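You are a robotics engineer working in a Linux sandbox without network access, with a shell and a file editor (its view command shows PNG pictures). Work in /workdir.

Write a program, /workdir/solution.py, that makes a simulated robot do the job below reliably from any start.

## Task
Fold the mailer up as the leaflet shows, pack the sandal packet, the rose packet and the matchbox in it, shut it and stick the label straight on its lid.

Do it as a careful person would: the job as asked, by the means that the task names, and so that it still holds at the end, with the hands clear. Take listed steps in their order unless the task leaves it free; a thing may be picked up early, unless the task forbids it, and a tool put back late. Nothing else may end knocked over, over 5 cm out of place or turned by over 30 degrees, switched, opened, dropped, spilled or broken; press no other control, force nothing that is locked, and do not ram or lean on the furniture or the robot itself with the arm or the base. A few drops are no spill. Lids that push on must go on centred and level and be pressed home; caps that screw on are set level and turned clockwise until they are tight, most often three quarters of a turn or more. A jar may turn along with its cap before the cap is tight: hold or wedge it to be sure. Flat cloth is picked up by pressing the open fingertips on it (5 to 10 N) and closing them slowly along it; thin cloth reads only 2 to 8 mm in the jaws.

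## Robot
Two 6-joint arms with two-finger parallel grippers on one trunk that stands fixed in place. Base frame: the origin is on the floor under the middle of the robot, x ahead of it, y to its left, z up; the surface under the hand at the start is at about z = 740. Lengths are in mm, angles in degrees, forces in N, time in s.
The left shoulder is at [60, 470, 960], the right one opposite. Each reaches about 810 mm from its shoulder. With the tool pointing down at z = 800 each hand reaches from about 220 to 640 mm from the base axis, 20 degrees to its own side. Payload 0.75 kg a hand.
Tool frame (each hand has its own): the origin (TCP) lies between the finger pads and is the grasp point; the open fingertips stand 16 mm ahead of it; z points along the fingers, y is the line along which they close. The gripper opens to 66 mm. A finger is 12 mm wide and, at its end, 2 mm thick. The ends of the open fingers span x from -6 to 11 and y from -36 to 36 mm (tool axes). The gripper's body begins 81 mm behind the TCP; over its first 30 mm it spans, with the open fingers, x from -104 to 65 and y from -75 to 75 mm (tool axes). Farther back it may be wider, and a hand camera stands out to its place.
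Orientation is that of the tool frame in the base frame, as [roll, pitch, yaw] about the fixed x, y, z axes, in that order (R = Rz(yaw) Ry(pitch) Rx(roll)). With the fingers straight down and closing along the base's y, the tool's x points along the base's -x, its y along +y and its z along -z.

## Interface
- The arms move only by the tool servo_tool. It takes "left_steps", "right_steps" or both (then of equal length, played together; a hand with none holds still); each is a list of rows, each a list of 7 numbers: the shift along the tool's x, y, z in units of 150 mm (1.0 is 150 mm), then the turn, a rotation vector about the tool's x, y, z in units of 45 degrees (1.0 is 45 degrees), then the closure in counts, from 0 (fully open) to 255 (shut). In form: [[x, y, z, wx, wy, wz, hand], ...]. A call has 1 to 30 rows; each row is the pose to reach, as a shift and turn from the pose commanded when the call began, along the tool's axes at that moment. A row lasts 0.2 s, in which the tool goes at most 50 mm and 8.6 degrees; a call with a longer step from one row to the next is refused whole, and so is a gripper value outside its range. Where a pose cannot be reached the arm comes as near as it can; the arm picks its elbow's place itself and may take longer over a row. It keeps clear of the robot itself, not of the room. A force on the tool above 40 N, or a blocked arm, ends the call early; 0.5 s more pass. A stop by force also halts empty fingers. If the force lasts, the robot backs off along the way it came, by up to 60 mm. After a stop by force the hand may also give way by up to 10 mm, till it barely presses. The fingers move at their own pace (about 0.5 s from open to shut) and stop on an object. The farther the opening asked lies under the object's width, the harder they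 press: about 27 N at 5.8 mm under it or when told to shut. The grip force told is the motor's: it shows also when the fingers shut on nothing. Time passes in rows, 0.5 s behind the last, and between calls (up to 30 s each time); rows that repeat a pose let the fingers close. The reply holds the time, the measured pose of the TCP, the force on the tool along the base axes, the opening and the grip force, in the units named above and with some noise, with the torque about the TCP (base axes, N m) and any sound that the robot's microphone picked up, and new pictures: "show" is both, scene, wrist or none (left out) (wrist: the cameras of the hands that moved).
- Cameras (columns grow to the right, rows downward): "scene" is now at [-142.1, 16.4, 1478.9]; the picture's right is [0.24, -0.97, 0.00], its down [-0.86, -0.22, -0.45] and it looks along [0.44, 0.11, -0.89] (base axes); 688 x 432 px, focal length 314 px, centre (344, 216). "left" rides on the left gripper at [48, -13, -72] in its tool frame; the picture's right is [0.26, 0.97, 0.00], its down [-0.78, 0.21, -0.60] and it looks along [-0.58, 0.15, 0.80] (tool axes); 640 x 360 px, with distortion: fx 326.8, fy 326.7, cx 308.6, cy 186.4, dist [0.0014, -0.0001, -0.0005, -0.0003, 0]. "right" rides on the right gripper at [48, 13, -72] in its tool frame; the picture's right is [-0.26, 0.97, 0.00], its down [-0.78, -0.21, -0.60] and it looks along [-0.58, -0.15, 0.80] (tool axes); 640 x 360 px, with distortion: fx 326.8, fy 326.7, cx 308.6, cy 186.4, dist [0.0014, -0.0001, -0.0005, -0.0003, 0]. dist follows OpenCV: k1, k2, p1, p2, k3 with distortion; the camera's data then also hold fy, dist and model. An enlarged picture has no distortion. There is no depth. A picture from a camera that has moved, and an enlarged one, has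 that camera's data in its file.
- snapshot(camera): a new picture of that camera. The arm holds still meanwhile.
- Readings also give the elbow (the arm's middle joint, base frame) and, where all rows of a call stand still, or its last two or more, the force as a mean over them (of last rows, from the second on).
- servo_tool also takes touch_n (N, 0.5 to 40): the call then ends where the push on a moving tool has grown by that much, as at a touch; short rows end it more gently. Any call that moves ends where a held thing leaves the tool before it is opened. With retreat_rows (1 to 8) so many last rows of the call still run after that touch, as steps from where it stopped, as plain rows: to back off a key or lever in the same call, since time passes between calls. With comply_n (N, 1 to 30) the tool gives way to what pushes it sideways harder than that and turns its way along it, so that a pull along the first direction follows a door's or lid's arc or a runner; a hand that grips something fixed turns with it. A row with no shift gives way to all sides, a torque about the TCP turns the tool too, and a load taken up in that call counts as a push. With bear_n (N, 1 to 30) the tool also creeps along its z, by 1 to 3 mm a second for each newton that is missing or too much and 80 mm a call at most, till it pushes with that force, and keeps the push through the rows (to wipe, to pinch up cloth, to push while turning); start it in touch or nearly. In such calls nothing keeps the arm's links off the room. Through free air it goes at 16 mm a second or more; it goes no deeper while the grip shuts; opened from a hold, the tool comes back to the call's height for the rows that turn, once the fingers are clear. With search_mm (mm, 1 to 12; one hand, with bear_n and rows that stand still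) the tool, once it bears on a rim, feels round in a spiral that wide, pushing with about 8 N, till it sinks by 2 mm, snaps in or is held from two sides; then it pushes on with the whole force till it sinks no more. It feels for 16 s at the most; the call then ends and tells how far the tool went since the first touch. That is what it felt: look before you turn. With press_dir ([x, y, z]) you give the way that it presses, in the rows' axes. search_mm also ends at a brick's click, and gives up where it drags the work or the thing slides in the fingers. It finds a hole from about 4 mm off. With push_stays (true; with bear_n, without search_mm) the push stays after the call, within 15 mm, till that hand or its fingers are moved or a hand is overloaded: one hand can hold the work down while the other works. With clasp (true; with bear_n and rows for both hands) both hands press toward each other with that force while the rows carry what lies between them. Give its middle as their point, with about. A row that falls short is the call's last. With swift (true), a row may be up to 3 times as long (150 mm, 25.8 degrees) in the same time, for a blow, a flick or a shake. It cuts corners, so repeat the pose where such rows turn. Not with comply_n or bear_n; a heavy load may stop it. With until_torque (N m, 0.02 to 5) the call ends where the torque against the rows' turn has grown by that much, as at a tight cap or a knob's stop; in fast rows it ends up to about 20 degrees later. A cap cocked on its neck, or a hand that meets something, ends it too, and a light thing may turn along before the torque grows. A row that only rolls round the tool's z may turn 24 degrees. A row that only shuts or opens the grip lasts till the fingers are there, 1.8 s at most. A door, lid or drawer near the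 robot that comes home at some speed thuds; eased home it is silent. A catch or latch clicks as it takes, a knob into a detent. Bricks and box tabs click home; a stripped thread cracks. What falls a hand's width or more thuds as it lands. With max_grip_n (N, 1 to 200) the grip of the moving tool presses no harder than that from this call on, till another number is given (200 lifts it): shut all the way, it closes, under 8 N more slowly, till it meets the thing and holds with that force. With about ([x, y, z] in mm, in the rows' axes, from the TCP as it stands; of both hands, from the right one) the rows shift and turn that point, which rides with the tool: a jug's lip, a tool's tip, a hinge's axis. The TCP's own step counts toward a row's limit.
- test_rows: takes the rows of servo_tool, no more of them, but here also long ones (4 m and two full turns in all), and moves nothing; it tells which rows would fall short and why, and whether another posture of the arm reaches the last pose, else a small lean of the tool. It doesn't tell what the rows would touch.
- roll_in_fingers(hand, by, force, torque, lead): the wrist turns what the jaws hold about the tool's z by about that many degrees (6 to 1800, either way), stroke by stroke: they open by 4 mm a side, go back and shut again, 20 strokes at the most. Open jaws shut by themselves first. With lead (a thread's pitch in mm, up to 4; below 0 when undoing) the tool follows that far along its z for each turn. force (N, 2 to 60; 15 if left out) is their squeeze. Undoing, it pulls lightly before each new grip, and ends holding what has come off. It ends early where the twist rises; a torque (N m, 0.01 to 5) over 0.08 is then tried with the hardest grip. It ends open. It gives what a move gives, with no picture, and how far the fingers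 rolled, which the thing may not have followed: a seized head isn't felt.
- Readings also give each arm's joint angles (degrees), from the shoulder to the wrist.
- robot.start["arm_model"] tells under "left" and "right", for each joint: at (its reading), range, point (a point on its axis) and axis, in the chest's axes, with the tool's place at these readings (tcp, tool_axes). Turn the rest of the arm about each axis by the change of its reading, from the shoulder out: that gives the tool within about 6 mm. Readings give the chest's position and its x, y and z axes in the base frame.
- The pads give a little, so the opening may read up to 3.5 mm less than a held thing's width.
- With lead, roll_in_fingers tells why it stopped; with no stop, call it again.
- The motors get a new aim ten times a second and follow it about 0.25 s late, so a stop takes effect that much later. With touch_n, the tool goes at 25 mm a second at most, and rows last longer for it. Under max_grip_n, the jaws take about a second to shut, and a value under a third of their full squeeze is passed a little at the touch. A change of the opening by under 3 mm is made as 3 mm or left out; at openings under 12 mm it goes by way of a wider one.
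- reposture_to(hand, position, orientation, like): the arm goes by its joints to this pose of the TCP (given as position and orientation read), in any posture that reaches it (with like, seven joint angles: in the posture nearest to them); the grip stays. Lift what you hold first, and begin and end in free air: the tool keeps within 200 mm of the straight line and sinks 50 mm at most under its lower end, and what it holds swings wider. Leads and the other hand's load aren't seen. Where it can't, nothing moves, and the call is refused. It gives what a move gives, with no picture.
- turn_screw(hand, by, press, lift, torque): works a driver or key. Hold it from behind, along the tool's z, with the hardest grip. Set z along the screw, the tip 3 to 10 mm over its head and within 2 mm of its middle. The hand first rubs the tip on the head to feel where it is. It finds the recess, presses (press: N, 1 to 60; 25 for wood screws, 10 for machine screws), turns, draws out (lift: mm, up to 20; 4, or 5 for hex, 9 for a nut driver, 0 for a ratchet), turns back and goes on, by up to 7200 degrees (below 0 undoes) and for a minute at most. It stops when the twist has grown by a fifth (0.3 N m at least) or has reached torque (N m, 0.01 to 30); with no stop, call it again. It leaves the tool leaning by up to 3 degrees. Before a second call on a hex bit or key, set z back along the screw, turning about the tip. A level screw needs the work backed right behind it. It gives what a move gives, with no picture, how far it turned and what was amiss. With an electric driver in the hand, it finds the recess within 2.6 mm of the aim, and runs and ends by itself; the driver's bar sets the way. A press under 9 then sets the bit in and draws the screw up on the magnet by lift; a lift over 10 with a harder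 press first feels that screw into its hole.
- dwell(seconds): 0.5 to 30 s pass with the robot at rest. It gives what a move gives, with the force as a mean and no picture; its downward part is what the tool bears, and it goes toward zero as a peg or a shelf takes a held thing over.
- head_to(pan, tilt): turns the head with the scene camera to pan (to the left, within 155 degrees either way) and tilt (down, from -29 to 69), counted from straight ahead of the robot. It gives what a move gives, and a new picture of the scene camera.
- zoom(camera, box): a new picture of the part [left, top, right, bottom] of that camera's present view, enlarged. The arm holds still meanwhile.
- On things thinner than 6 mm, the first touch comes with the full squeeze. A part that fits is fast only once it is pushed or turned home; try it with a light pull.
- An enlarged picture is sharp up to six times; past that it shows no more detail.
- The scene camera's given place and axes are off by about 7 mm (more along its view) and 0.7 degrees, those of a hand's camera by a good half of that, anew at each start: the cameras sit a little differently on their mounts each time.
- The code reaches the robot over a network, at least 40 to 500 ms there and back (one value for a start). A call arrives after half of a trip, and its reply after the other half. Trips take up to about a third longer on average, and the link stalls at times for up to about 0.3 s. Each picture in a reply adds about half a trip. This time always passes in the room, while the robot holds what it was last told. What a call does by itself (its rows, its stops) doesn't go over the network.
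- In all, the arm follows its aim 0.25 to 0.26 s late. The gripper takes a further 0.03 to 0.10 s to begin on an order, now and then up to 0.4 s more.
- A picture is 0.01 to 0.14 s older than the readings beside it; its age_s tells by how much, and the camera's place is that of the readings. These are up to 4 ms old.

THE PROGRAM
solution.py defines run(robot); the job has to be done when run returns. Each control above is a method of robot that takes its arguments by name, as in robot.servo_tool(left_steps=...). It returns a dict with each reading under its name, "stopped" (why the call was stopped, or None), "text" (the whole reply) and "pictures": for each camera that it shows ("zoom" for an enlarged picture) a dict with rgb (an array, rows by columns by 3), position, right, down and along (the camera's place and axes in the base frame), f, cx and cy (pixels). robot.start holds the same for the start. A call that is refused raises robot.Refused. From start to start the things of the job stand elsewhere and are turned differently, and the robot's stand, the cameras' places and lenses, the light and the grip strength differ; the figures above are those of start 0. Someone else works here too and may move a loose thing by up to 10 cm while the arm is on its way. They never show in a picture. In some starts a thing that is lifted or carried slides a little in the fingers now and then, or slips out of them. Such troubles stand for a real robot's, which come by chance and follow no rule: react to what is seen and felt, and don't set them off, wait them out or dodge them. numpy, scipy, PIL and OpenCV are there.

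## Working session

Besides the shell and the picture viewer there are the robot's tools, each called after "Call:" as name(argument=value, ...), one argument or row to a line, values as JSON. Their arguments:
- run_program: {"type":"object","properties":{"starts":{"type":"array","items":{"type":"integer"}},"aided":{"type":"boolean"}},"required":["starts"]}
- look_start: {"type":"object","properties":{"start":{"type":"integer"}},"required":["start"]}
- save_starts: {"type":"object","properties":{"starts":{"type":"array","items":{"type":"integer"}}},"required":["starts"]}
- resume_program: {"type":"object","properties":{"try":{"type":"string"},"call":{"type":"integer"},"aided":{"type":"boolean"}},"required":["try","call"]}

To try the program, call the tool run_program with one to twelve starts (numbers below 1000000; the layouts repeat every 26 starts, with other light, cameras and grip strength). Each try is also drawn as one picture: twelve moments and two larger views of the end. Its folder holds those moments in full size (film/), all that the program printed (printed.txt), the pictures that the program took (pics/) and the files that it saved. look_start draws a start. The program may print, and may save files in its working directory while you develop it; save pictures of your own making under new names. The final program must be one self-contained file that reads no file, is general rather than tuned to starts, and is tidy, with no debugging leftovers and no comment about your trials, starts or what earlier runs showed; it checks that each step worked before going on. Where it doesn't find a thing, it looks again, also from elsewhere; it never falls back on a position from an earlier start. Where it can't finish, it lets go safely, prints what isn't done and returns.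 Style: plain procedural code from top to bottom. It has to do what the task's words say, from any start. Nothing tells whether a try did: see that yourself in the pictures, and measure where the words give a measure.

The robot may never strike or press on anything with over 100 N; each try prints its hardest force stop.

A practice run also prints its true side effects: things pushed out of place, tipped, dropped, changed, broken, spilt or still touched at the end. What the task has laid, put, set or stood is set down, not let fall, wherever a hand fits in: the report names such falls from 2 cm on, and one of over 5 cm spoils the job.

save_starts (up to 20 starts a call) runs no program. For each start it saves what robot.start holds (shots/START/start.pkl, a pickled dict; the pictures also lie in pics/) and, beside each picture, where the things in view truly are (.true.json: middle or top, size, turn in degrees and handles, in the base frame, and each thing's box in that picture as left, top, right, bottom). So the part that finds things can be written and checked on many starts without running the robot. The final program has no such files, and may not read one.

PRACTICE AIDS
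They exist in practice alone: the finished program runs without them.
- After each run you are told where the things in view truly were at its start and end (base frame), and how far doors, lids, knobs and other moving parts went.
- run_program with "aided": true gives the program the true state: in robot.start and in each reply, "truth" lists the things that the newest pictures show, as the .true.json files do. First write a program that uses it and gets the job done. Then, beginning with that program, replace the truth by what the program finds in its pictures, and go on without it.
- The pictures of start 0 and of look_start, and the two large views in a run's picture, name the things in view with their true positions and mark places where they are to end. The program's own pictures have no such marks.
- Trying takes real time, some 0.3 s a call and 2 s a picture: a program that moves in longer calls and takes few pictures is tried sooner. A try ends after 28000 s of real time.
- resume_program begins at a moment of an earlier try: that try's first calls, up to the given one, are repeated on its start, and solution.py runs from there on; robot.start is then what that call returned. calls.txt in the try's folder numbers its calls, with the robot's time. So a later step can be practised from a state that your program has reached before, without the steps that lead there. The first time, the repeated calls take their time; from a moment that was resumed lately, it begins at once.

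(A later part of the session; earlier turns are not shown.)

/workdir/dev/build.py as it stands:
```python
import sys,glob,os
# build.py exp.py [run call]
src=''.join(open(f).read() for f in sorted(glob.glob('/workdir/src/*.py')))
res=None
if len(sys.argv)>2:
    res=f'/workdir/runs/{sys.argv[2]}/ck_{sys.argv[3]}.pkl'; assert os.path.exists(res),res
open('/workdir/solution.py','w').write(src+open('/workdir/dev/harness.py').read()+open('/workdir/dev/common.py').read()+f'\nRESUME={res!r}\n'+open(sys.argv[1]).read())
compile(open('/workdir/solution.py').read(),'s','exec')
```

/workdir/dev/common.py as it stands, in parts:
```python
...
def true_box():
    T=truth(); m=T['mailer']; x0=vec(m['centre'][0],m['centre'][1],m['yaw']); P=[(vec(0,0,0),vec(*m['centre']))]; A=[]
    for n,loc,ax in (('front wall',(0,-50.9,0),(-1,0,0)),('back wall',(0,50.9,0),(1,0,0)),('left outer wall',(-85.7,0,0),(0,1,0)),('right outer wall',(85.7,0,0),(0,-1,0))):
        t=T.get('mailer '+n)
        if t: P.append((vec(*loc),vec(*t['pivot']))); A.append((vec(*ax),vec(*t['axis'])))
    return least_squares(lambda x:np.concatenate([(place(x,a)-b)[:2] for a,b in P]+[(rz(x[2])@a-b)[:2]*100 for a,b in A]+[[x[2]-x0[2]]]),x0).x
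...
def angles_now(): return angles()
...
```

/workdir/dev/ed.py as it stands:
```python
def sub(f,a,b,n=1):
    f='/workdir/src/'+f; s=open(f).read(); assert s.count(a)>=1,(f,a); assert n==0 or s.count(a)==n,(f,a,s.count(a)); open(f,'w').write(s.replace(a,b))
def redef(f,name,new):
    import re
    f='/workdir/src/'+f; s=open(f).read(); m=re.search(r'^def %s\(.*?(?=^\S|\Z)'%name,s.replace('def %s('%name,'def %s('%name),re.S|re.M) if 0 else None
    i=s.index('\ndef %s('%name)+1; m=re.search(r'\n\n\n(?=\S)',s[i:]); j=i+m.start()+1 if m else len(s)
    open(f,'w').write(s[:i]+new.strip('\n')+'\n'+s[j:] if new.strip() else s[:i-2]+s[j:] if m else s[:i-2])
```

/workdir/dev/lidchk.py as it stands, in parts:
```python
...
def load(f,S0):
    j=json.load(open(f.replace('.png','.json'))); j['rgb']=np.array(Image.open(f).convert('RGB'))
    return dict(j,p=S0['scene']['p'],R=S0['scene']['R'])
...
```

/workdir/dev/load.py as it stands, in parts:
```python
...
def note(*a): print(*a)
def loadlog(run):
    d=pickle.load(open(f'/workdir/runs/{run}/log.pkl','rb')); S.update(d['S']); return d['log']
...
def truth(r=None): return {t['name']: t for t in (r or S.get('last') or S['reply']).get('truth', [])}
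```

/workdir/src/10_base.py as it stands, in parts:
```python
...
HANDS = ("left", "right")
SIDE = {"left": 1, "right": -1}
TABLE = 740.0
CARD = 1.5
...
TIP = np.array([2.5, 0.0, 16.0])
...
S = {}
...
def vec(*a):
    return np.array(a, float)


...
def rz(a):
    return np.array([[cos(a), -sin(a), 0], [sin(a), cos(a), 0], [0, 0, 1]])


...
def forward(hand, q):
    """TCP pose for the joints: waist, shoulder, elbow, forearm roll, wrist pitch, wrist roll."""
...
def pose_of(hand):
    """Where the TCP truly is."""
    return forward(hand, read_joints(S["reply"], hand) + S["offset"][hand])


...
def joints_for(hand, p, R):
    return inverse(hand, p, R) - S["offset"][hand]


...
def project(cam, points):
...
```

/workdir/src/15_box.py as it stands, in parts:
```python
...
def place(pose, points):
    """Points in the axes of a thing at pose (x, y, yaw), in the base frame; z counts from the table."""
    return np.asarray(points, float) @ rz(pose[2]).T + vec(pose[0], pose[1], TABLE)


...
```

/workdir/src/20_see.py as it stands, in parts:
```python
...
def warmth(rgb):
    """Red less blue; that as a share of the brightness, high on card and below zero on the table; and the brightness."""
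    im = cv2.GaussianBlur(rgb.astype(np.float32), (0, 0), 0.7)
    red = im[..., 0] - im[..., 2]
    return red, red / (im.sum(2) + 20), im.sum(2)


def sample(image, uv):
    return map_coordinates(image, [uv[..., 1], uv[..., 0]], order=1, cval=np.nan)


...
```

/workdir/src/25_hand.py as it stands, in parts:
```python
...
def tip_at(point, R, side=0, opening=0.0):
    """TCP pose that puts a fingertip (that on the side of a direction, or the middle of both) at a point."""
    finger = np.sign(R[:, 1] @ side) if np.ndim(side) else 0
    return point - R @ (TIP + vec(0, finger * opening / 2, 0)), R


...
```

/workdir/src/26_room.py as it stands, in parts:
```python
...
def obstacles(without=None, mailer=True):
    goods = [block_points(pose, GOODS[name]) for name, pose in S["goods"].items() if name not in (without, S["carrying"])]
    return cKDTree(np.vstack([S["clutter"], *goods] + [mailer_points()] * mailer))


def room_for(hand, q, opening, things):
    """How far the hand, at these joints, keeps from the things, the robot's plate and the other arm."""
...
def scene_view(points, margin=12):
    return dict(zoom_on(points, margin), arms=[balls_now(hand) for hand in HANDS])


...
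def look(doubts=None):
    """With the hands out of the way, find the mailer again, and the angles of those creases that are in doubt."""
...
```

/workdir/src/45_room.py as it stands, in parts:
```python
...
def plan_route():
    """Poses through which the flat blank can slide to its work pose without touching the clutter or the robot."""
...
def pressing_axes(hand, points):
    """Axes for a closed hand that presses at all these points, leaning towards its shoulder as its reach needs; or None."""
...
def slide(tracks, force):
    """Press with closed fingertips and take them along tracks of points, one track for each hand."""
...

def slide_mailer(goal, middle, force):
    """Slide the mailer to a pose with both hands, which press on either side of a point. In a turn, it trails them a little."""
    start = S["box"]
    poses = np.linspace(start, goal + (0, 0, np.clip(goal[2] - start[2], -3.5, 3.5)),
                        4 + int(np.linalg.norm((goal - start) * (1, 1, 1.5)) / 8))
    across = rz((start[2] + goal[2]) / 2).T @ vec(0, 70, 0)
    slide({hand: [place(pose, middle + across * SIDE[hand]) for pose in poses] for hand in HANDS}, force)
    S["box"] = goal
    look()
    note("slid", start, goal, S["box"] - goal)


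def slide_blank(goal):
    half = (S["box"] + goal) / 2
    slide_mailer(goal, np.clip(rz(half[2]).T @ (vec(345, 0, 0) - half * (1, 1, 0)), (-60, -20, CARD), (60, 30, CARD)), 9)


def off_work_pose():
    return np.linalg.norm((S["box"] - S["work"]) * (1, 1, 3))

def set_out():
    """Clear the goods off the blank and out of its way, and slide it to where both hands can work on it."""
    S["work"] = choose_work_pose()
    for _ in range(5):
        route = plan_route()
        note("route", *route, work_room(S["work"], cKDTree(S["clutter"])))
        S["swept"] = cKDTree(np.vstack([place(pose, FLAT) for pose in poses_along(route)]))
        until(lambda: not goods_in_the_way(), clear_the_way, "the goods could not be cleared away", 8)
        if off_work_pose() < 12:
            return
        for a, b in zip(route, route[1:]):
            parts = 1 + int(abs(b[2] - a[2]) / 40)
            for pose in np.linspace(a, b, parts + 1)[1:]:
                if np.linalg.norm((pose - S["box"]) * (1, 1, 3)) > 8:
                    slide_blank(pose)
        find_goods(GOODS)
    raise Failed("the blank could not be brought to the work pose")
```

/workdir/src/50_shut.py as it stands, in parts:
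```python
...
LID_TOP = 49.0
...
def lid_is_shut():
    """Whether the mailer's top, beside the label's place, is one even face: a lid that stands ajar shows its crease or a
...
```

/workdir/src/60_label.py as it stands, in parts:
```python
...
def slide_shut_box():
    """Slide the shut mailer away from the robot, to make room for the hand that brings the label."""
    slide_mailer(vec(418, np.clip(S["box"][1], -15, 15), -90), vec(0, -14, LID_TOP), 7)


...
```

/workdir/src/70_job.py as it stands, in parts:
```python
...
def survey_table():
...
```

View /workdir/runs/079_start69/film.png

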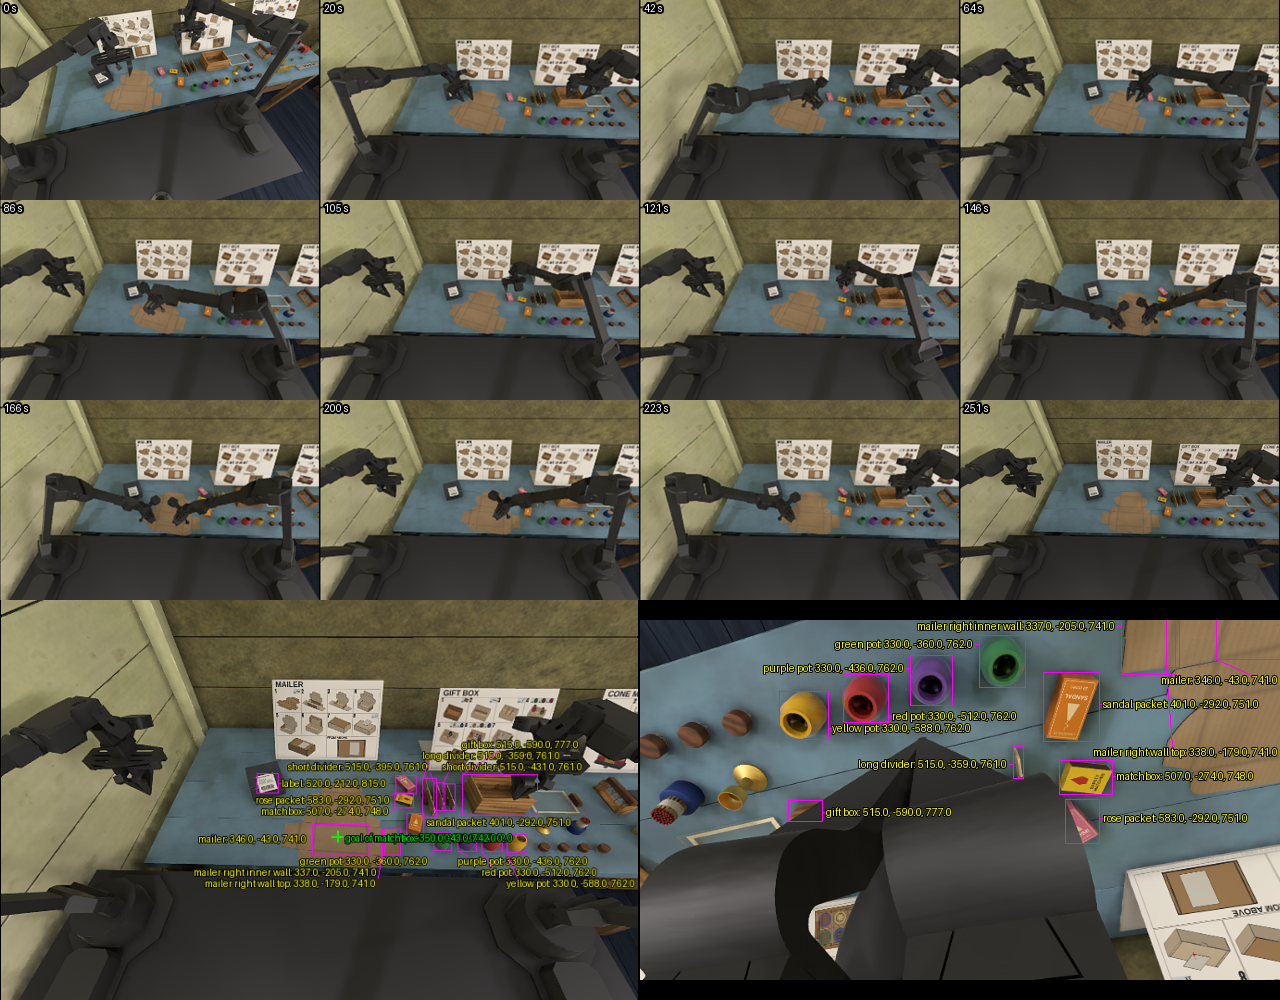

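```bash
cd /workdir; cat > /tmp/p3.py <<'EOF'
exec(open('/workdir/dev/ed.py').read())
redef('50_shut.py','lid_is_shut','''def lid_is_shut():
    """Whether the mailer's top is one even face: a lid that stands ajar shows its crease or a gap right across it,
    which neither the print nor the label does."""
    top = place(S["box"], [[(x, y, LID_TOP) for x in range(-70, 71, 2)] for y in range(-43, 44)])
    cam = scene_view(top.reshape(-1, 3), 18)
    light = np.log(sample(warmth(cam["rgb"])[2], project(cam, top)) + 30)
    low, high = np.percentile(light[3:] - light[:-3], (25, 75), axis=1)
    note("  lid step", round(float(max(low.max(), -high.min())), 3), angles_now())
    return max(low.max(), -high.min()) < 0.1
''')
EOF
python3 /tmp/p3.py
cat > /tmp/s69.py <<'EOF'
import sys
sys.argv=['x']
exec(open('/workdir/dev/load.py').read())
log=loadlog('079_start69')
for e in log:
    r=e['reply']
    if (51<=e['n']<=55 or 64<=e['n']<=68 or 77<=e['n']<=81) and 'left_position' in r:
        S['reply']=r; S['last']=r; o=''
        for h in HANDS:
            p,R=pose_of(h); o+=' %s %s F%s'%(h[0],(p+R@TIP).round(1),vec(*r[h+'_wrist_force']).round(0))
            a,Ra=forward(h,e['aim'][h]+S['offset'][h]); o+=' prev aim%s'%(a+Ra@TIP).round(1)
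        print(e['n'],o,true_box().round(1) if 'mailer' in truth(r) else '')
EOF
python3 /tmp/s69.py; grep -h "slid \[" runs/07[59]_start*/notes.txt | cut -c1-110
```

```text
51  l [364.7 116.3 752.2] F[-1.  1.  4.] prev aim[366.6 116.6 798.6] r [344.7 -24.8 751.1] F[-1. -2.  4.] prev aim[344.7 -21.7 798.6] [ 364.8   44.8 -108.2]
52  l [364.1 115.8 744.8] F[ 1. -2. 13.] prev aim[366.6 116.6 751.6] r [344.7 -24.1 743.1] F[-0.  0. 14.] prev aim[344.7 -21.7 751.6] [ 365.1   46.  -108.2]
53  l [321.1  20.3 744.5] F[-1.  9. 10.] prev aim[366.6 116.6 743.6] r [ 349.  -121.1  743.1] F[4. 7. 1.] prev aim[344.7 -21.7 743.6] [344.  -44.8 -99.9]
54  l [320.7  17.8 752. ] F[ 4. -7. -8.] prev aim[319.9  19.9 743.6] r [ 353.  -117.4  752.8] F[ 3.  3. -8.] prev aim[ 350.1 -116.8  743.6] [344.2 -45.4 -99.3]
55  l [319.4  19.2 798.4] F[-0. -1. -7.] prev aim[319.9  19.9 751.6] r [ 352.3 -117.5  799.6] F[ 1.  1. -7.] prev aim[ 350.1 -116.8  751.6] [344.2 -45.4 -99.3]
64  l [353.3  70.1 751.9] F[-1.  1.  4.] prev aim[354.7  69.9 798.6] r [343.  -72.3 751.3] F[-2. -1.  5.] prev aim[343.6 -69.7 798.6] [344.2 -45.4 -99.3]
65  l [353.2  70.9 744.3] F[ 0.  0. 16.] prev aim[354.7  69.9 751.6] r [342.9 -73.3 743.9] F[-2. -2. 19.] prev aim[343.6 -69.7 751.6] [344.2 -45.2 -99.2]
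66  l [332.2  72.3 744.7] F[ 9. -4.  4.] prev aim[354.7  69.9 743.6] r [345.9 -72.  744.1] F[-11.  -8.  15.] prev aim[343.6 -69.7 743.6] [345.6 -43.4 -97. ]
67  l [328.6  65.9 752.8] F[ 2. -4. -8.] prev aim[328.4  68.2 743.6] r [349.4 -71.2 751.1] F[ 3.  4. -7.] prev aim[348.  -70.5 743.6] [345.6 -44.  -96.9]
68  l [328.6  66.6 799.7] F[-0. -1. -7.] prev aim[328.4  68.2 751.6] r [349.4 -72.1 797.8] F[ 1.  1. -7.] prev aim[348.  -70.5 751.6] [345.6 -44.  -96.9]
77  l [351.2  70.7 751.8] F[-0.  0.  3.] prev aim[353.   70.5 798.6] r [344.8 -69.9 751.3] F[1. 2. 3.] prev aim[344.9 -69.2 798.6] [345.6 -44.  -96.9]
78  l [351.1  71.3 744.8] F[-0.  0. 15.] prev aim[353.   70.5 751.6] r [344.5 -71.1 744.3] F[ 1.  2. 12.] prev aim[344.9 -69.2 751.6] [346.  -44.4 -96.9]
79  l [332.8  71.5 744.8] F[ 9. -3.  5.] prev aim[353.   70.5 743.6] r [344.8 -72.1 744.3] F[-4.  3. 14.] prev aim[344.9 -69.2 743.6] [345.2 -44.2 -95.7]
80  l [330.6  66.5 754. ] F[ 2. -4. -7.] prev aim[330.1  68.  743.6] r [348.7 -71.5 751.7] F[ 3.  5. -8.] prev aim[346.8 -71.  743.6] [346.  -44.8 -95.2]
81  l [330.5  67.5 799.2] F[-0.  0. -6.] prev aim[330.1  68.  751.6] r [348.9 -73.  798. ] F[ 0.  0. -7.] prev aim[346.8 -71.  751.6] [346.  -44.8 -95.2]
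[44] slid [382.2   4.9 -97.5] [352.   4. -90.] [ 6.8 -1.3 -2. ]
[83] slid [365.6   1.3 -92.2] [352.   4. -90.] [4.1 0.1 0.1]
[442] slid [358.8  -4.  -91.2] [418.  -4. -90.] [ 1.1 -0.2  1.5]
[442] == checkpoint slid [412, -4, 741] y-88 t0 tR=89
[50] slid [334.6 -31.4 -73.4] [349. -32. -87.] [ 4.2 -2.3  6.6]
[63] slid [353.2 -34.3 -80.4] [349. -32. -87.] [ 5.  -1.3  2.6]
[409] slid [355.1   3.6 -93.1] [418.    3.6 -90. ] [1.  1.7 1.8]
[409] == checkpoint slid [425, 8, 741] y-88 t0 
[72] slid [385.8 -17.7 -80.8] [352. -12. -90.] [ 8.2 -2.4  3.5]
[85] slid [360.2 -14.4 -86.5] [352. -12. -90.] [ 4.8 -0.3  0.1]
[423] slid [369.1  -0.8 -95.8] [418.   -0.8 -90. ] [ 1.3 -0.4  1.6]
[423] == checkpoint slid [422, 1, 741] y-89 t0 
[73] slid [396.4  19.1 -67. ] [352. -12. -90.] [15.9  1.9  6.3]
[86] slid [367.9 -10.1 -83.7] [352. -12. -90.] [8.  0.2 3.1]
[99] slid [360.  -11.8 -86.9] [352. -12. -90.] [ 6.1  1.3 -0.2]
[474] slid [352.5  -3.3 -91.3] [418.   -3.3 -90. ] [ 2.3 -0.   0.5]
[474] == checkpoint slid [417, -1, 741] y-89 t0 
[72] slid [309.3 -64.1 -90.2] [352. -32. -90.] [-0.4  1.2 -0.3]
[448] slid [369.5   1.5 -92.8] [418.    1.5 -90. ] [0.8 1.7 1.5]
[448] == checkpoint slid [425, 0, 741] y-89 t0 
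[72] slid [ 345.2   93.1 -120.3] [352. -12. -90.] [ 10.7  14.6 -10. ]
[85] slid [ 362.7    2.6 -100. ] [352. -12. -90.] [ 6.9  2.4 -4.1]
[98] slid [358.9  -9.6 -94.1] [352. -12. -90.] [ 5.9  1.1 -2.9]
[442] slid [361.9  10.7 -90.7] [418.   10.7 -90. ] [1.4 1.1 0.1]
[442] == checkpoint slid [417, 10, 741] y-90 t0 
[73] slid [365.6 -49.7 -79. ] [352. -36. -90.] [10.3 -1.8  5.8]
[86] slid [362.3 -37.8 -84.2] [352. -36. -90.] [9.  0.3 3.8]
[99] slid [361.  -35.7 -86.2] [352. -36. -90.] [8.  0.9 2.4]
[442] slid [353.4   5.9 -91.1] [418.    5.9 -90. ] [0.9 0.1 0.6]
[442] == checkpoint slid [415, 6, 741] y-89 t0 
[76] slid [396.5 144.7 -82. ] [349.  20. -93.] [9.1 9.2 1.6]
[89] slid [358.1  29.2 -91.4] [349.  20. -93.] [ 3.6  1.2 -0.5]
[435] slid [354.5   0.3 -91.2] [418.    0.3 -90. ] [1.3 0.1 0.9]
[435] == checkpoint slid [421, -2, 741] y-90 t0 
[73] slid [316.8  27.9 -87.1] [349. -44. -87.] [-0.1  8.4  1.6]
[407] slid [357.4   7.5 -88.9] [418.    7.5 -90. ] [ 0.7 -0.7 -0.5]
[407] == checkpoint slid [415, 6, 741] y-91 t0 
[44] slid [352.  -58.7 -96.3] [352. -12. -90.] [ 6.1 -2.  -0.6]
[377] slid [364.9  -2.5 -90.7] [418.   -2.5 -90. ] [ 1.  -0.3  0.3]
[377] == checkpoint slid [413, -6, 741] y-90 t0 tR=90
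[72] slid [418.4 102.7 -64.4] [352.  20. -90.] [9.5 5.  1.9]
[85] slid [361.5  25.  -88.1] [352.  20. -90.] [ 3.9  3.7 -0.5]
[472] slid [357.7   2.6 -88.8] [418.    2.6 -90. ] [ 2.8 -1.7  0.7]
[472] == checkpoint slid [418, 1, 741] y-89 t0 
[73] slid [352.9   0.2 -89.7] [352. -12. -90.] [ 1.5  0.2 -0.4]
[399] slid [363.7 -11.8 -93.8] [418.  -11.8 -90. ] [2.3 0.9 2.8]
[399] == checkpoint slid [424, -12, 741] y-87 t0 
[58] slid [353.9  -5.5 -78.5] [352. -12. -90.] [ 1.5 -2.   2.5]
[72] slid [370.9 -50.8 -86.2] [352. -16. -90.] [ 8.7 -4.5  0.8]
[111] slid [364.6 -21.3 -89.2] [352. -16. -90.] [ 3.6 -0.6 -0.2]
[95] slid [387.6  90.5  20.2] [382.  -42.   20.2] [ 2.3  3.  -0.4]
[107] slid [384.3 -39.   19.8] [382.  -42.  -16.5] [31.   2.6 21.8]
[117] slid [413.  -39.4   5.2] [382.  -42.  -53.3] [0.2 4.3 5.6]
[127] slid [382.2 -37.7 -47.6] [382. -42. -90.] [ 6.7 -2.7  8.6]
[137] slid [388.7 -44.7 -81.4] [352. -12. -90.] [12.7 -4.9  3.8]
[150] slid [364.7 -16.9 -86.2] [352. -12. -90.] [ 5.  -1.7  0.1]
[72] slid [377.   41.6 -99.6] [352. -12. -90.] [ 8.   5.6 -3.3]
[85] slid [360.   -6.4 -93.3] [352. -12. -90.] [ 1.6 -0.7 -0.1]
[74] slid [298.5 -28.8 -97.4] [349. -12. -93.] [-3.4 -1.9  0.3]
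[58] slid [340.1 -23.4 -87.8] [352. -12. -90.] [ 1.1 -0.3 -0.3]
[59] slid [345.3 -64.5 -82.7] [352. -24. -90.] [ 6.4 -2.9  1.5]
[58] slid [ 373.1   45.4 -107.9] [352. -44. -90.] [ 1.3 -0.7 -9.1]
[71] slid [353.3 -44.7 -99.1] [352. -44. -90.] [ 2.8  0.5 -6.7]
[84] slid [354.8 -43.5 -96.7] [352. -44. -90.] [ 2.9 -0.3 -5. ]
[97] slid [354.9 -44.3 -95. ] [352. -44. -90.] [ 3.1  1.  -4. ]
[110] slid [355.1 -43.  -94. ] [352. -44. -90.] [ 2.8  1.5 -3. ]
[73] slid [344.7  42.3 -99.7] [352. -12. -90.] [ 4.9  5.9 -1.6]
[73] slid [369.5  33.9 -70.6] [352. -16. -90.] [11.3  4.6  6.1]
[86] slid [363.3 -11.4 -83.9] [352. -16. -90.] [ 3.9 -1.7 -0.5]
[58] slid [ 371.7  -59.1 -113.2] [352.   4. -90.] [  6.6 -10.1  -4.6]
[71] slid [358.6  -6.1 -94.6] [352.   4. -90.] [ 4.  -0.3 -0.2]
[58] slid [365.4 -79.3 -60.1] [352. -12. -90.] [12.7 -5.8 10.2]
[71] slid [364.7 -17.8 -79.8] [352. -12. -90.] [4.8 0.8 2.1]
```

```bash
cd /workdir; cat > /tmp/p4.py <<'EOF'
exec(open('/workdir/dev/ed.py').read())
redef('45_room.py','slide_mailer','''def slide_mailer(goal, spots, force):
    """Slide the mailer to a pose with both hands, each on the first of its spots at which it has reach and room.
    In a turn, the mailer trails them a little."""
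    def room(hand, track):
        R = pressing_axes(hand, track)
        return -np.inf if R is None else min(5, *(room_for(hand, joints_for(hand, *tip_at(p, R)), 0, things) for p in track[::3]))

    start, things = S["box"], obstacles(mailer=False)
    poses = np.linspace(start, goal + (0, 0, np.clip(goal[2] - start[2], -2, 2)),
                        4 + int(np.linalg.norm((goal - start) * (1, 1, 2)) / 8))
    tracks = {hand: max(([place(pose, spot) for pose in poses] for spot in spots[hand]), key=lambda track: room(hand, track)) for hand in HANDS}
    slide(tracks, force)
    S["box"] = goal
    look()
    note("slid", start, goal, S["box"] - goal, [rz(start[2]).T @ (t[0] - place(start, (0, 0, 0))) for t in tracks.values()])
''')
redef('45_room.py','slide_blank','''def slide_blank(goal):
    """The further apart the hands press, the better the blank turns with them."""
    half = (S["box"] + goal) / 2
    spots = [(x, y, CARD) for x in (-110, -60, -30, 0, 30, 60, 110) for y in range(-80, 161, 16) if abs(y) < 35 or abs(x) < 70]
    best = {hand: vec(345, half[1] + 120 * side, TABLE) for hand, side in SIDE.items()}
    slide_mailer(goal, {hand: sorted(spots, key=lambda spot: np.linalg.norm(place(half, spot) - best[hand]))[:10] for hand in HANDS}, 9)
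''')
sub('45_room.py','''    for _ in range(5):
        route = plan_route()''','''    for _ in range(8):
        route = plan_route()''')
sub('60_label.py','''vec(0, -14, LID_TOP), 7)''','''
                 {hand: [(-x * side, -14, LID_TOP) for x in (70, 60, 50)] for hand, side in SIDE.items()}, 7)''')
sub('60_label.py','''-90), 
''','''-90),
''')
EOF
python3 /tmp/p4.py; cat > dev/e35.py <<'EOF'
def experiment():
    survey_table(); set_out(); print('set', S['box']-S['work'])
EOF
cat dev/d2.py | head -50; timeout 500 python3 dev/d2.py "range(0,26)" 2>&1 | grep -v "label" | cut -c1-170 | tail -40
```

```text
# dry setting-out and packing on the 26 layouts
__name__='x'; exec(open('/workdir/dev/dry.py').read())
import time
L=pickle.load(open('/workdir/dev/layouts.pkl','rb'))
def tp(t): return vec(*t['centre'][:2],t['yaw'])
def note(*a):
    if 'tight' in str(a[0]): warn(a[0],*a[1:])
    if a[0]=='  hover label': print('   ',*a[:2])
    if a[0] in('aside','route') and len(sys.argv)>2: print('   ',*a)
def layout(k):
    load_ck('/workdir/runs/066_start1/ck_34.pkl'); T=L[k]; seen.clear(); ROWS.clear(); fake()
    S['box']=tp(T['mailer']); S['label']=tp(T['label']); S['goods']={n:tp(T[n]) for n in GOODS}
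    far=np.vstack([mailer_points()]+[block_points(p,GOODS[n]) for n,p in S['goods'].items()]); far=max(605,far[far[:,1]>-200,0].max()+10)
    py=T['green pot']['centre'][1] if 'green pot' in T else -360 ; px=T['green pot']['centre'][0] if 'green pot' in T else 330
    S['clutter']=np.vstack([block_points(S['label'],(120,118,75),(0,42,0)),block_points(S['label'],(60,24,1),(0,-28,75)),block_points(vec(px,py-70,0),(50,195,46)),block_points(vec(px+185,py-40,0),(165,90,46)),block_points(vec(far+20,40,0),(40,440,46))])
res={}
for k in eval(sys.argv[1]):
    layout(k); t=time.time(); print(k)
    try:
        set_out(); res[k]=(dict(S['goods']),S['work'],S['clutter'])
        print('   work',S['work'],round(work_room(S['work'],cKDTree(S['clutter']))),dict(ROWS),round(time.time()-t))
        S['angles'].update({n:90. for n in PANELS if n not in('lid','tuck','left wing','right wing')})
        S['locked']=list(HANDS); pack_goods(); S['angles'].update({n:90. for n in PANELS}); label_mailer()
    except Failed as e: print('   FAILED',e,[f.name for f in traceback.extract_tb(e.__traceback__)],S['box'])
  pick<pack<pack_goods right clutter 2.6
7
   work [352. -12. -90.] 36 {'rows': 274, 'calls': 35} 2
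8
   work [352. -36. -90.] 16 {'rows': 292, 'calls': 36} 2
9
   work [352.  36. -93.] 16 {'rows': 293, 'calls': 36} 3
10
   work [349. -12. -90.] 15 {'rows': 268, 'calls': 35} 2
11
   work [349. -12. -90.] 15 {'rows': 172, 'calls': 22} 2
12
   work [349. -44. -87.] 4 {'rows': 302, 'calls': 36} 2
13
   work [349. -12. -90.] 15 {'rows': 81, 'calls': 9} 2
14
   work [352. -12. -90.] 18 {'rows': 306, 'calls': 36} 3
15
   work [352. -20. -93.] 17 {'rows': 172, 'calls': 22} 2
  pick<put_aside<pack<pack_goods right clutter 1.8
16
   work [349. -12. -90.] 16 {'rows': 266, 'calls': 35} 2
17
   work [352. -44. -90.] 11 {'rows': 199, 'calls': 22} 2
18
   work [352. -12. -90.] 24 {'rows': 79, 'calls': 9} 2
19
   work [349. -12. -90.] 15 {'rows': 272, 'calls': 35} 2
20
   work [352. -20. -90.] 16 {'rows': 257, 'calls': 35} 2
21
   work [352. -12. -90.] 32 {'rows': 170, 'calls': 22} 2
22
   work [352. -12. -90.] 17 {'rows': 186, 'calls': 22} 2
23
   work [349. -36. -90.] 15 {'rows': 198, 'calls': 23} 2
24
   work [352. -12. -90.] 27 {'rows': 171, 'calls': 22} 2
25
   work [349. -36. -87.] 13 {'rows': 311, 'calls': 36} 2
```

```bash
cd /workdir; timeout 500 python3 dev/d2.py "range(0,26)" 2>&1 | grep -i "slide\|FAIL" | cut -c1-170 | tail -20; python3 dev/build.py dev/e35.py
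```

```text
(no output)
```

Call:
run_program(
  starts=[69,58,74,34,35],
  aided=true,
)

```text
start 69: the program ran to its end; ended at 157 s after 61 calls; force stops 0; side effects: none; picture: runs/080_start69/film.png
truly, at the start (base frame, mm): mailer middle [365.0, 45.0, 741.0], turned -108.0 degrees; sandal packet middle [401.0, -292.0, 751.0], turned -110.0 degrees; mailer inside top [368.0, 44.0, 742.0], turned -108.0 degrees; rose packet middle [527.0, -187.0, 751.0], turned -82.0 degrees; matchbox middle [507.0, -274.0, 748.0], turned 158.0 degrees; label middle [520.0, 212.0, 815.0], turned -70.0 degrees; long divider middle [515.0, -359.0, 761.0], turned 0.0 degrees; green pot middle [330.0, -360.0, 762.0], turned -90.0 degrees; short divider middle [515.0, -395.0, 761.0], turned 0.0 degrees; mailer front wall middle [294.0, 68.0, 741.0], turned to 0.0 degrees (shut 90.0, open 0.0); short divider middle [515.0, -431.0, 761.0], turned 0.0 degrees; mailer right front ear middle [262.0, -32.0, 741.0], turned to -0.0 degrees (shut 90.0, open 0.0); purple pot middle [330.0, -436.0, 762.0], turned -90.0 degrees; mailer right outer wall middle [330.0, -60.0, 741.0], turned to -0.0 degrees (shut 90.0, open 0.0); mailer left front ear middle [328.0, 168.0, 741.0], turned to -0.0 degrees (shut 90.0, open 0.0); mailer right wall top middle [322.0, -85.0, 741.0], turned to -0.0 degrees (shut 90.0, open 0.0)
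truly, at the end (base frame, mm): mailer middle [344.0, -40.0, 741.0], turned -91.0 degrees; sandal packet middle [401.0, -292.0, 751.0], turned -110.0 degrees; mailer inside top [348.0, -40.0, 742.0], turned -91.0 degrees; rose packet middle [585.0, -291.0, 751.0], turned 119.0 degrees; matchbox middle [507.0, -274.0, 748.0], turned 158.0 degrees; label middle [520.0, 212.0, 815.0], turned -70.0 degrees; purple pot middle [330.0, -436.0, 762.0], turned -90.0 degrees; green pot middle [330.0, -360.0, 762.0], turned -90.0 degrees; red pot middle [330.0, -512.0, 762.0], turned -90.0 degrees; yellow pot middle [330.0, -588.0, 762.0], turned -90.0 degrees; short divider middle [515.0, -395.0, 761.0], turned 0.0 degrees; short divider middle [515.0, -431.0, 761.0], turned 0.0 degrees; long divider middle [515.0, -359.0, 761.0], turned 0.0 degrees; mailer right inner wall middle [342.0, -202.0, 741.0], turned to -0.0 degrees (shut 90.0, open 0.0); mailer right wall top middle [342.0, -177.0, 741.0], turned to 0.2 degrees (shut 90.0, open 0.0); gift box middle [515.0, -590.0, 777.0], turned -90.0 degrees
truly, parts that move: mailer front wall turns from 90 (shut) to 0 (open) degrees: 0 at the start, 0 to 0 on the way, 0 at the end; mailer right front ear turns from 90 (shut) to 0 (open) degrees: -0 at the start, -0 to -0 on the way, 0 at the end; mailer right outer wall turns from 90 (shut) to 0 (open) degrees: -0 at the start, -0 to -0 on the way, -0 at the end; mailer left front ear turns from 90 (shut) to 0 (open) degrees: -0 at the start, -0 to -0 on the way, 0 at the end; mailer right wall top turns from 90 (shut) to 0 (open) degrees: -0 at the start, -0 to 0.2 on the way, 0.2 at the end; mailer left inner wall turns from 90 (shut) to 0 (open) degrees: 0 at the start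, 0 to 0 on the way, -0 at the end; mailer left wall top turns from 90 (shut) to 0 (open) degrees: -0 at the start, -0 to 0.1 on the way, 0.1 at the end; mailer left outer wall turns from 90 (shut) to 0 (open) degrees: -0 at the start, -0 to -0 on the way, -0 at the end
set [ 1.1  4.3 -0.4]

start 58: the program ran to its end; ended at 364 s after 140 calls; force stops 0; side effects: none; picture: runs/080_start58/film.png
truly, at the start (base frame, mm): mailer middle [382.0, 90.0, 741.0], turned 20.0 degrees; sandal packet middle [494.0, -81.0, 751.0], turned 177.0 degrees; mailer inside top [380.0, 93.0, 742.0], turned 20.0 degrees; rose packet middle [574.0, -190.0, 751.0], turned 76.0 degrees; matchbox middle [570.0, 10.0, 748.0], turned -131.0 degrees; label middle [451.0, 284.0, 815.0], turned -86.0 degrees; label feeder middle [493.0, 287.0, 777.0], turned -86.0 degrees; mailer right back ear middle [456.0, 194.0, 741.0], turned to 0.0 degrees (shut 90.0, open 0.0); mailer right lid wing middle [420.0, 264.0, 741.0], turned to 0.0 degrees (shut 90.0, open 0.0); mailer back wall middle [356.0, 160.0, 741.0], turned to 0.0 degrees (shut 90.0, open 0.0); mailer lid middle [331.0, 230.0, 741.0], turned to 0.0 degrees (shut 90.0, open 0.0); mailer right outer wall middle [485.0, 127.0, 741.0], turned to -0.0 degrees (shut 90.0, open 0.0); mailer right wall top middle [510.0, 136.0, 741.0], turned to 0.0 degrees (shut 90.0, open 0.0); mailer right inner wall middle [534.0, 144.0, 741.0], turned to 0.0 degrees (shut 90.0, open 0.0); mailer tuck flap middle [308.0, 296.0, 741.0], turned to -0.0 degrees (shut 90.0, open 0.0); long divider middle [465.0, -309.0, 761.0], turned 0.0 degrees
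truly, at the end (base frame, mm): mailer middle [349.0, -16.0, 741.0], turned -88.0 degrees; sandal packet middle [545.0, -246.0, 751.0], turned -60.0 degrees; mailer inside top [353.0, -16.0, 742.0], turned -88.0 degrees; rose packet middle [617.0, -276.0, 751.0], turned 119.0 degrees; matchbox middle [621.0, -188.0, 748.0], turned -91.0 degrees; label middle [451.0, 284.0, 815.0], turned -86.0 degrees; purple pot middle [280.0, -386.0, 762.0], turned -90.0 degrees; red pot middle [280.0, -462.0, 762.0], turned -90.0 degrees; green pot middle [280.0, -310.0, 762.0], turned -90.0 degrees; yellow pot middle [280.0, -538.0, 762.0], turned -90.0 degrees; short divider middle [465.0, -381.0, 761.0], turned 0.0 degrees; short divider middle [465.0, -345.0, 761.0], turned 0.0 degrees; long divider middle [465.0, -309.0, 761.0], turned 0.0 degrees; gift box middle [465.0, -540.0, 777.0], turned -90.0 degrees; label feeder middle [493.0, 287.0, 777.0], turned -86.0 degrees; brass burner middle [345.0, -660.0, 768.0], turned -90.0 degrees
truly, parts that move: mailer right back ear turns from 90 (shut) to 0 (open) degrees: 0 at the start, 0 to 0.1 on the way, 0.1 at the end; mailer right lid wing turns from 90 (shut) to 0 (open) degrees: 0 at the start, 0 to 0.1 on the way, 0.1 at the end; mailer back wall turns from 90 (shut) to 0 (open) degrees: 0 at the start, 0 to 0 on the way, -0 at the end; mailer lid turns from 90 (shut) to 0 (open) degrees: 0 at the start, 0 to 0.2 on the way, 0 at the end; mailer right outer wall turns from 90 (shut) to 0 (open) degrees: -0 at the start, -0 to 0.1 on the way, -0 at the end; mailer right wall top turns from 90 (shut) to 0 (open) degrees: 0 at the start, 0 to 0.1 on the way, 0.1 at the end; mailer right inner wall turns from 90 (shut)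 to 0 (open) degrees: 0 at the start, 0 to 0 on the way, 0 at the end; mailer tuck flap turns from 90 (shut) to 0 (open) degrees: -0 at the start, -0 to -0 on the way, 0 at the end
set [ 4.2 -3.4  2.7]

start 74: the program ran to its end; ended at 169 s after 61 calls; force stops 0; side effects: none; picture: runs/080_start74/film.png
truly, at the start (base frame, mm): mailer middle [369.0, -80.0, 741.0], turned -60.0 degrees; sandal packet middle [448.0, -285.0, 752.0], turned -29.0 degrees; mailer inside top [373.0, -78.0, 742.0], turned -60.0 degrees; rose packet middle [610.0, -262.0, 751.0], turned 65.0 degrees; matchbox middle [585.0, -174.0, 748.0], turned -148.0 degrees; label middle [485.0, 236.0, 815.0], turned -65.0 degrees; mailer left back ear middle [381.0, 47.0, 741.0], turned to 0.0 degrees (shut 90.0, open 0.0); mailer right front ear middle [358.0, -208.0, 741.0], turned to -0.0 degrees (shut 90.0, open 0.0); mailer left wall top middle [302.0, 38.0, 741.0], turned to -0.0 degrees (shut 90.0, open 0.0); mailer left inner wall middle [289.0, 60.0, 741.0], turned to -0.0 degrees (shut 90.0, open 0.0); mailer left outer wall middle [315.0, 15.0, 741.0], turned to -0.0 degrees (shut 90.0, open 0.0); mailer right outer wall middle [424.0, -176.0, 741.0], turned to -0.0 degrees (shut 90.0, open 0.0); mailer right wall top middle [437.0, -199.0, 741.0], turned to -0.0 degrees (shut 90.0, open 0.0); mailer left lid wing middle [453.0, 77.0, 741.0], turned to 0.0 degrees (shut 90.0, open 0.0); mailer right inner wall middle [450.0, -221.0, 741.0], turned to -0.0 degrees (shut 90.0, open 0.0); green pot middle [330.0, -360.0, 762.0], turned -90.0 degrees
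truly, at the end (base frame, mm): mailer middle [355.0, -19.0, 741.0], turned -88.0 degrees; sandal packet middle [507.0, -292.0, 751.0], turned 121.0 degrees; mailer inside top [359.0, -19.0, 742.0], turned -88.0 degrees; rose packet middle [610.0, -262.0, 751.0], turned 65.0 degrees; matchbox middle [585.0, -174.0, 748.0], turned -148.0 degrees; label middle [485.0, 236.0, 815.0], turned -65.0 degrees; purple pot middle [330.0, -436.0, 762.0], turned -90.0 degrees; green pot middle [330.0, -360.0, 762.0], turned -90.0 degrees; red pot middle [330.0, -512.0, 762.0], turned -90.0 degrees; yellow pot middle [330.0, -588.0, 762.0], turned -90.0 degrees; short divider middle [515.0, -395.0, 761.0], turned 0.0 degrees; short divider middle [515.0, -431.0, 761.0], turned 0.0 degrees; long divider middle [515.0, -359.0, 761.0], turned 0.0 degrees; label feeder middle [523.0, 255.0, 777.0], turned -65.0 degrees; mailer right inner wall middle [360.0, -181.0, 741.0], turned to 0.0 degrees (shut 90.0, open 0.0); gift box middle [515.0, -590.0, 777.0], turned -90.0 degrees
truly, parts that move: mailer left back ear turns from 90 (shut) to 0 (open) degrees: 0 at the start, 0 to 0 on the way, 0 at the end; mailer right front ear turns from 90 (shut) to 0 (open) degrees: -0 at the start, -0 to -0 on the way, 0 at the end; mailer left wall top turns from 90 (shut) to 0 (open) degrees: -0 at the start, -0 to 0.1 on the way, 0.1 at the end; mailer left inner wall turns from 90 (shut) to 0 (open) degrees: -0 at the start, -0 to -0 on the way, -0 at the end; mailer left outer wall turns from 90 (shut) to 0 (open) degrees: -0 at the start, -0 to -0 on the way, -0 at the end; mailer right outer wall turns from 90 (shut) to 0 (open) degrees: -0 at the start, -0 to -0 on the way, -0 at the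 end; mailer right wall top turns from 90 (shut) to 0 (open) degrees: -0 at the start, -0 to 0.1 on the way, 0.1 at the end; mailer left lid wing turns from 90 (shut) to 0 (open) degrees: 0 at the start, 0 to 0 on the way, 0 at the end
set [-1.  -5.9  1.7]

start 34: the program ran to its end; ended at 212 s after 76 calls; force stops 0; side effects: none; picture: runs/080_start34/film.png
truly, at the start (base frame, mm): mailer middle [361.0, -50.0, 741.0], turned -79.0 degrees; sandal packet middle [467.0, -224.0, 752.0], turned -68.0 degrees; mailer inside top [365.0, -49.0, 742.0], turned -79.0 degrees; rose packet middle [339.0, -234.0, 753.0], turned -78.0 degrees; matchbox middle [556.0, -241.0, 748.0], turned 75.0 degrees; label middle [392.0, 276.0, 815.0], turned -85.0 degrees; mailer left outer wall middle [340.0, 58.0, 741.0], turned to -0.0 degrees (shut 90.0, open 0.0); mailer left wall top middle [335.0, 84.0, 741.0], turned to -0.0 degrees (shut 90.0, open 0.0); mailer left inner wall middle [330.0, 109.0, 741.0], turned to -0.0 degrees (shut 90.0, open 0.0); mailer left back ear middle [413.0, 68.0, 741.0], turned to 0.0 degrees (shut 90.0, open 0.0); mailer left front ear middle [269.0, 39.0, 741.0], turned to -0.0 degrees (shut 90.0, open 0.0); mailer back wall middle [435.0, -35.0, 741.0], turned to -0.0 degrees (shut 90.0, open 0.0); mailer front wall middle [288.0, -64.0, 741.0], turned to 0.0 degrees (shut 90.0, open 0.0); mailer left lid wing middle [491.0, 73.0, 741.0], turned to 0.0 degrees (shut 90.0, open 0.0); mailer right inner wall middle [393.0, -208.0, 741.0], turned to -0.0 degrees (shut 90.0, open 0.0); mailer right wall top middle [388.0, -183.0, 741.0], turned to -0.0 degrees (shut 90.0, open 0.0)
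truly, at the end (base frame, mm): mailer middle [351.0, -35.0, 741.0], turned -91.0 degrees; sandal packet middle [604.0, -186.0, 751.0], turned 90.0 degrees; mailer inside top [355.0, -35.0, 742.0], turned -91.0 degrees; rose packet middle [606.0, -304.0, 751.0], turned -60.0 degrees; matchbox middle [556.0, -241.0, 748.0], turned 75.0 degrees; label middle [392.0, 276.0, 815.0], turned -85.0 degrees; purple pot middle [330.0, -436.0, 762.0], turned -90.0 degrees; green pot middle [330.0, -360.0, 762.0], turned -90.0 degrees; red pot middle [330.0, -512.0, 762.0], turned -90.0 degrees; label feeder middle [435.0, 280.0, 777.0], turned -85.0 degrees; yellow pot middle [330.0, -588.0, 762.0], turned -90.0 degrees; short divider middle [515.0, -395.0, 761.0], turned 0.0 degrees; short divider middle [515.0, -431.0, 761.0], turned 0.0 degrees; long divider middle [515.0, -359.0, 761.0], turned 0.0 degrees; mailer right inner wall middle [350.0, -197.0, 741.0], turned to 0.0 degrees (shut 90.0, open 0.0); mailer right wall top middle [350.0, -172.0, 741.0], turned to 0.2 degrees (shut 90.0, open 0.0)
truly, parts that move: mailer left outer wall turns from 90 (shut) to 0 (open) degrees: -0 at the start, -0 to -0 on the way, -0 at the end; mailer left wall top turns from 90 (shut) to 0 (open) degrees: -0 at the start, -0 to 0.2 on the way, 0.2 at the end; mailer left inner wall turns from 90 (shut) to 0 (open) degrees: -0 at the start, -0 to -0 on the way, 0 at the end; mailer left back ear turns from 90 (shut) to 0 (open) degrees: 0 at the start, 0 to 0 on the way, 0 at the end; mailer left front ear turns from 90 (shut) to 0 (open) degrees: -0 at the start, -0 to -0 on the way, 0 at the end; mailer back wall turns from 90 (shut) to 0 (open) degrees: -0 at the start, -0 to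 -0 on the way, -0 at the end; mailer front wall turns from 90 (shut) to 0 (open) degrees: 0 at the start, 0 to 0 on the way, 0 at the end; mailer left lid wing turns from 90 (shut) to 0 (open) degrees: 0 at the start, 0 to 0 on the way, 0 at the end
set [ 3.7  0.3 -0.7]

start 35: the program ran to its end; ended at 177 s after 73 calls; force stops 0; side effects: none; picture: runs/080_start35/film.png
truly, at the start (base frame, mm): mailer middle [399.0, 142.0, 741.0], turned -82.0 degrees; sandal packet middle [310.0, -178.0, 751.0], turned -123.0 degrees; mailer inside top [403.0, 143.0, 742.0], turned -82.0 degrees; rose packet middle [558.0, -181.0, 751.0], turned -111.0 degrees; matchbox middle [427.0, -143.0, 748.0], turned -55.0 degrees; label middle [577.0, 327.0, 815.0], turned -78.0 degrees; mailer front wall middle [325.0, 133.0, 741.0], turned to 0.0 degrees (shut 90.0, open 0.0); mailer left front ear middle [312.0, 237.0, 741.0], turned to -0.0 degrees (shut 90.0, open 0.0); mailer right front ear middle [340.0, 28.0, 741.0], turned to -0.0 degrees (shut 90.0, open 0.0); mailer left outer wall middle [384.0, 251.0, 741.0], turned to -0.0 degrees (shut 90.0, open 0.0); mailer left wall top middle [381.0, 277.0, 741.0], turned to -0.0 degrees (shut 90.0, open 0.0); mailer right outer wall middle [413.0, 33.0, 741.0], turned to -0.0 degrees (shut 90.0, open 0.0); mailer back wall middle [473.0, 152.0, 741.0], turned to -0.0 degrees (shut 90.0, open 0.0); mailer left inner wall middle [377.0, 303.0, 741.0], turned to 0.0 degrees (shut 90.0, open 0.0); mailer right wall top middle [417.0, 7.0, 741.0], turned to -0.0 degrees (shut 90.0, open 0.0); mailer left back ear middle [458.0, 256.0, 741.0], turned to 0.0 degrees (shut 90.0, open 0.0)
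truly, at the end (base frame, mm): mailer middle [354.0, 22.0, 741.0], turned -94.0 degrees; sandal packet middle [444.0, -204.0, 751.0], turned 119.0 degrees; mailer inside top [358.0, 21.0, 742.0], turned -94.0 degrees; rose packet middle [558.0, -181.0, 751.0], turned -111.0 degrees; matchbox middle [428.0, -323.0, 748.0], turned -61.0 degrees; label middle [577.0, 327.0, 815.0], turned -78.0 degrees; red pot middle [330.0, -412.0, 762.0], turned -90.0 degrees; yellow pot middle [330.0, -488.0, 762.0], turned -90.0 degrees; purple pot middle [330.0, -336.0, 762.0], turned -90.0 degrees; green pot middle [330.0, -260.0, 762.0], turned -90.0 degrees; brass burner middle [395.0, -610.0, 768.0], turned -90.0 degrees; gift box middle [515.0, -490.0, 777.0], turned -90.0 degrees; short divider middle [515.0, -331.0, 761.0], turned 0.0 degrees; short divider middle [515.0, -295.0, 761.0], turned 0.0 degrees; mailer left inner wall middle [366.0, 183.0, 741.0], turned to -0.0 degrees (shut 90.0, open 0.0); long divider middle [515.0, -259.0, 761.0], turned 0.0 degrees
truly, parts that move: mailer front wall turns from 90 (shut) to 0 (open) degrees: 0 at the start, 0 to 0 on the way, 0 at the end; mailer left front ear turns from 90 (shut) to 0 (open) degrees: -0 at the start, -0 to -0 on the way, 0 at the end; mailer right front ear turns from 90 (shut) to 0 (open) degrees: -0 at the start, -0 to -0 on the way, 0 at the end; mailer left outer wall turns from 90 (shut) to 0 (open) degrees: -0 at the start, -0 to -0 on the way, -0 at the end; mailer left wall top turns from 90 (shut) to 0 (open) degrees: -0 at the start, -0 to 0.1 on the way, 0.1 at the end; mailer right outer wall turns from 90 (shut) to 0 (open) degrees: -0 at the start, -0 to -0 on the way, -0 at the end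; mailer back wall turns from 90 (shut) to 0 (open) degrees: -0 at the start, -0 to -0 on the way, -0 at the end; mailer left inner wall turns from 90 (shut) to 0 (open) degrees: 0 at the start, 0 to 0 on the way, -0 at the end
set [ 4.   3.7 -0.8]
```

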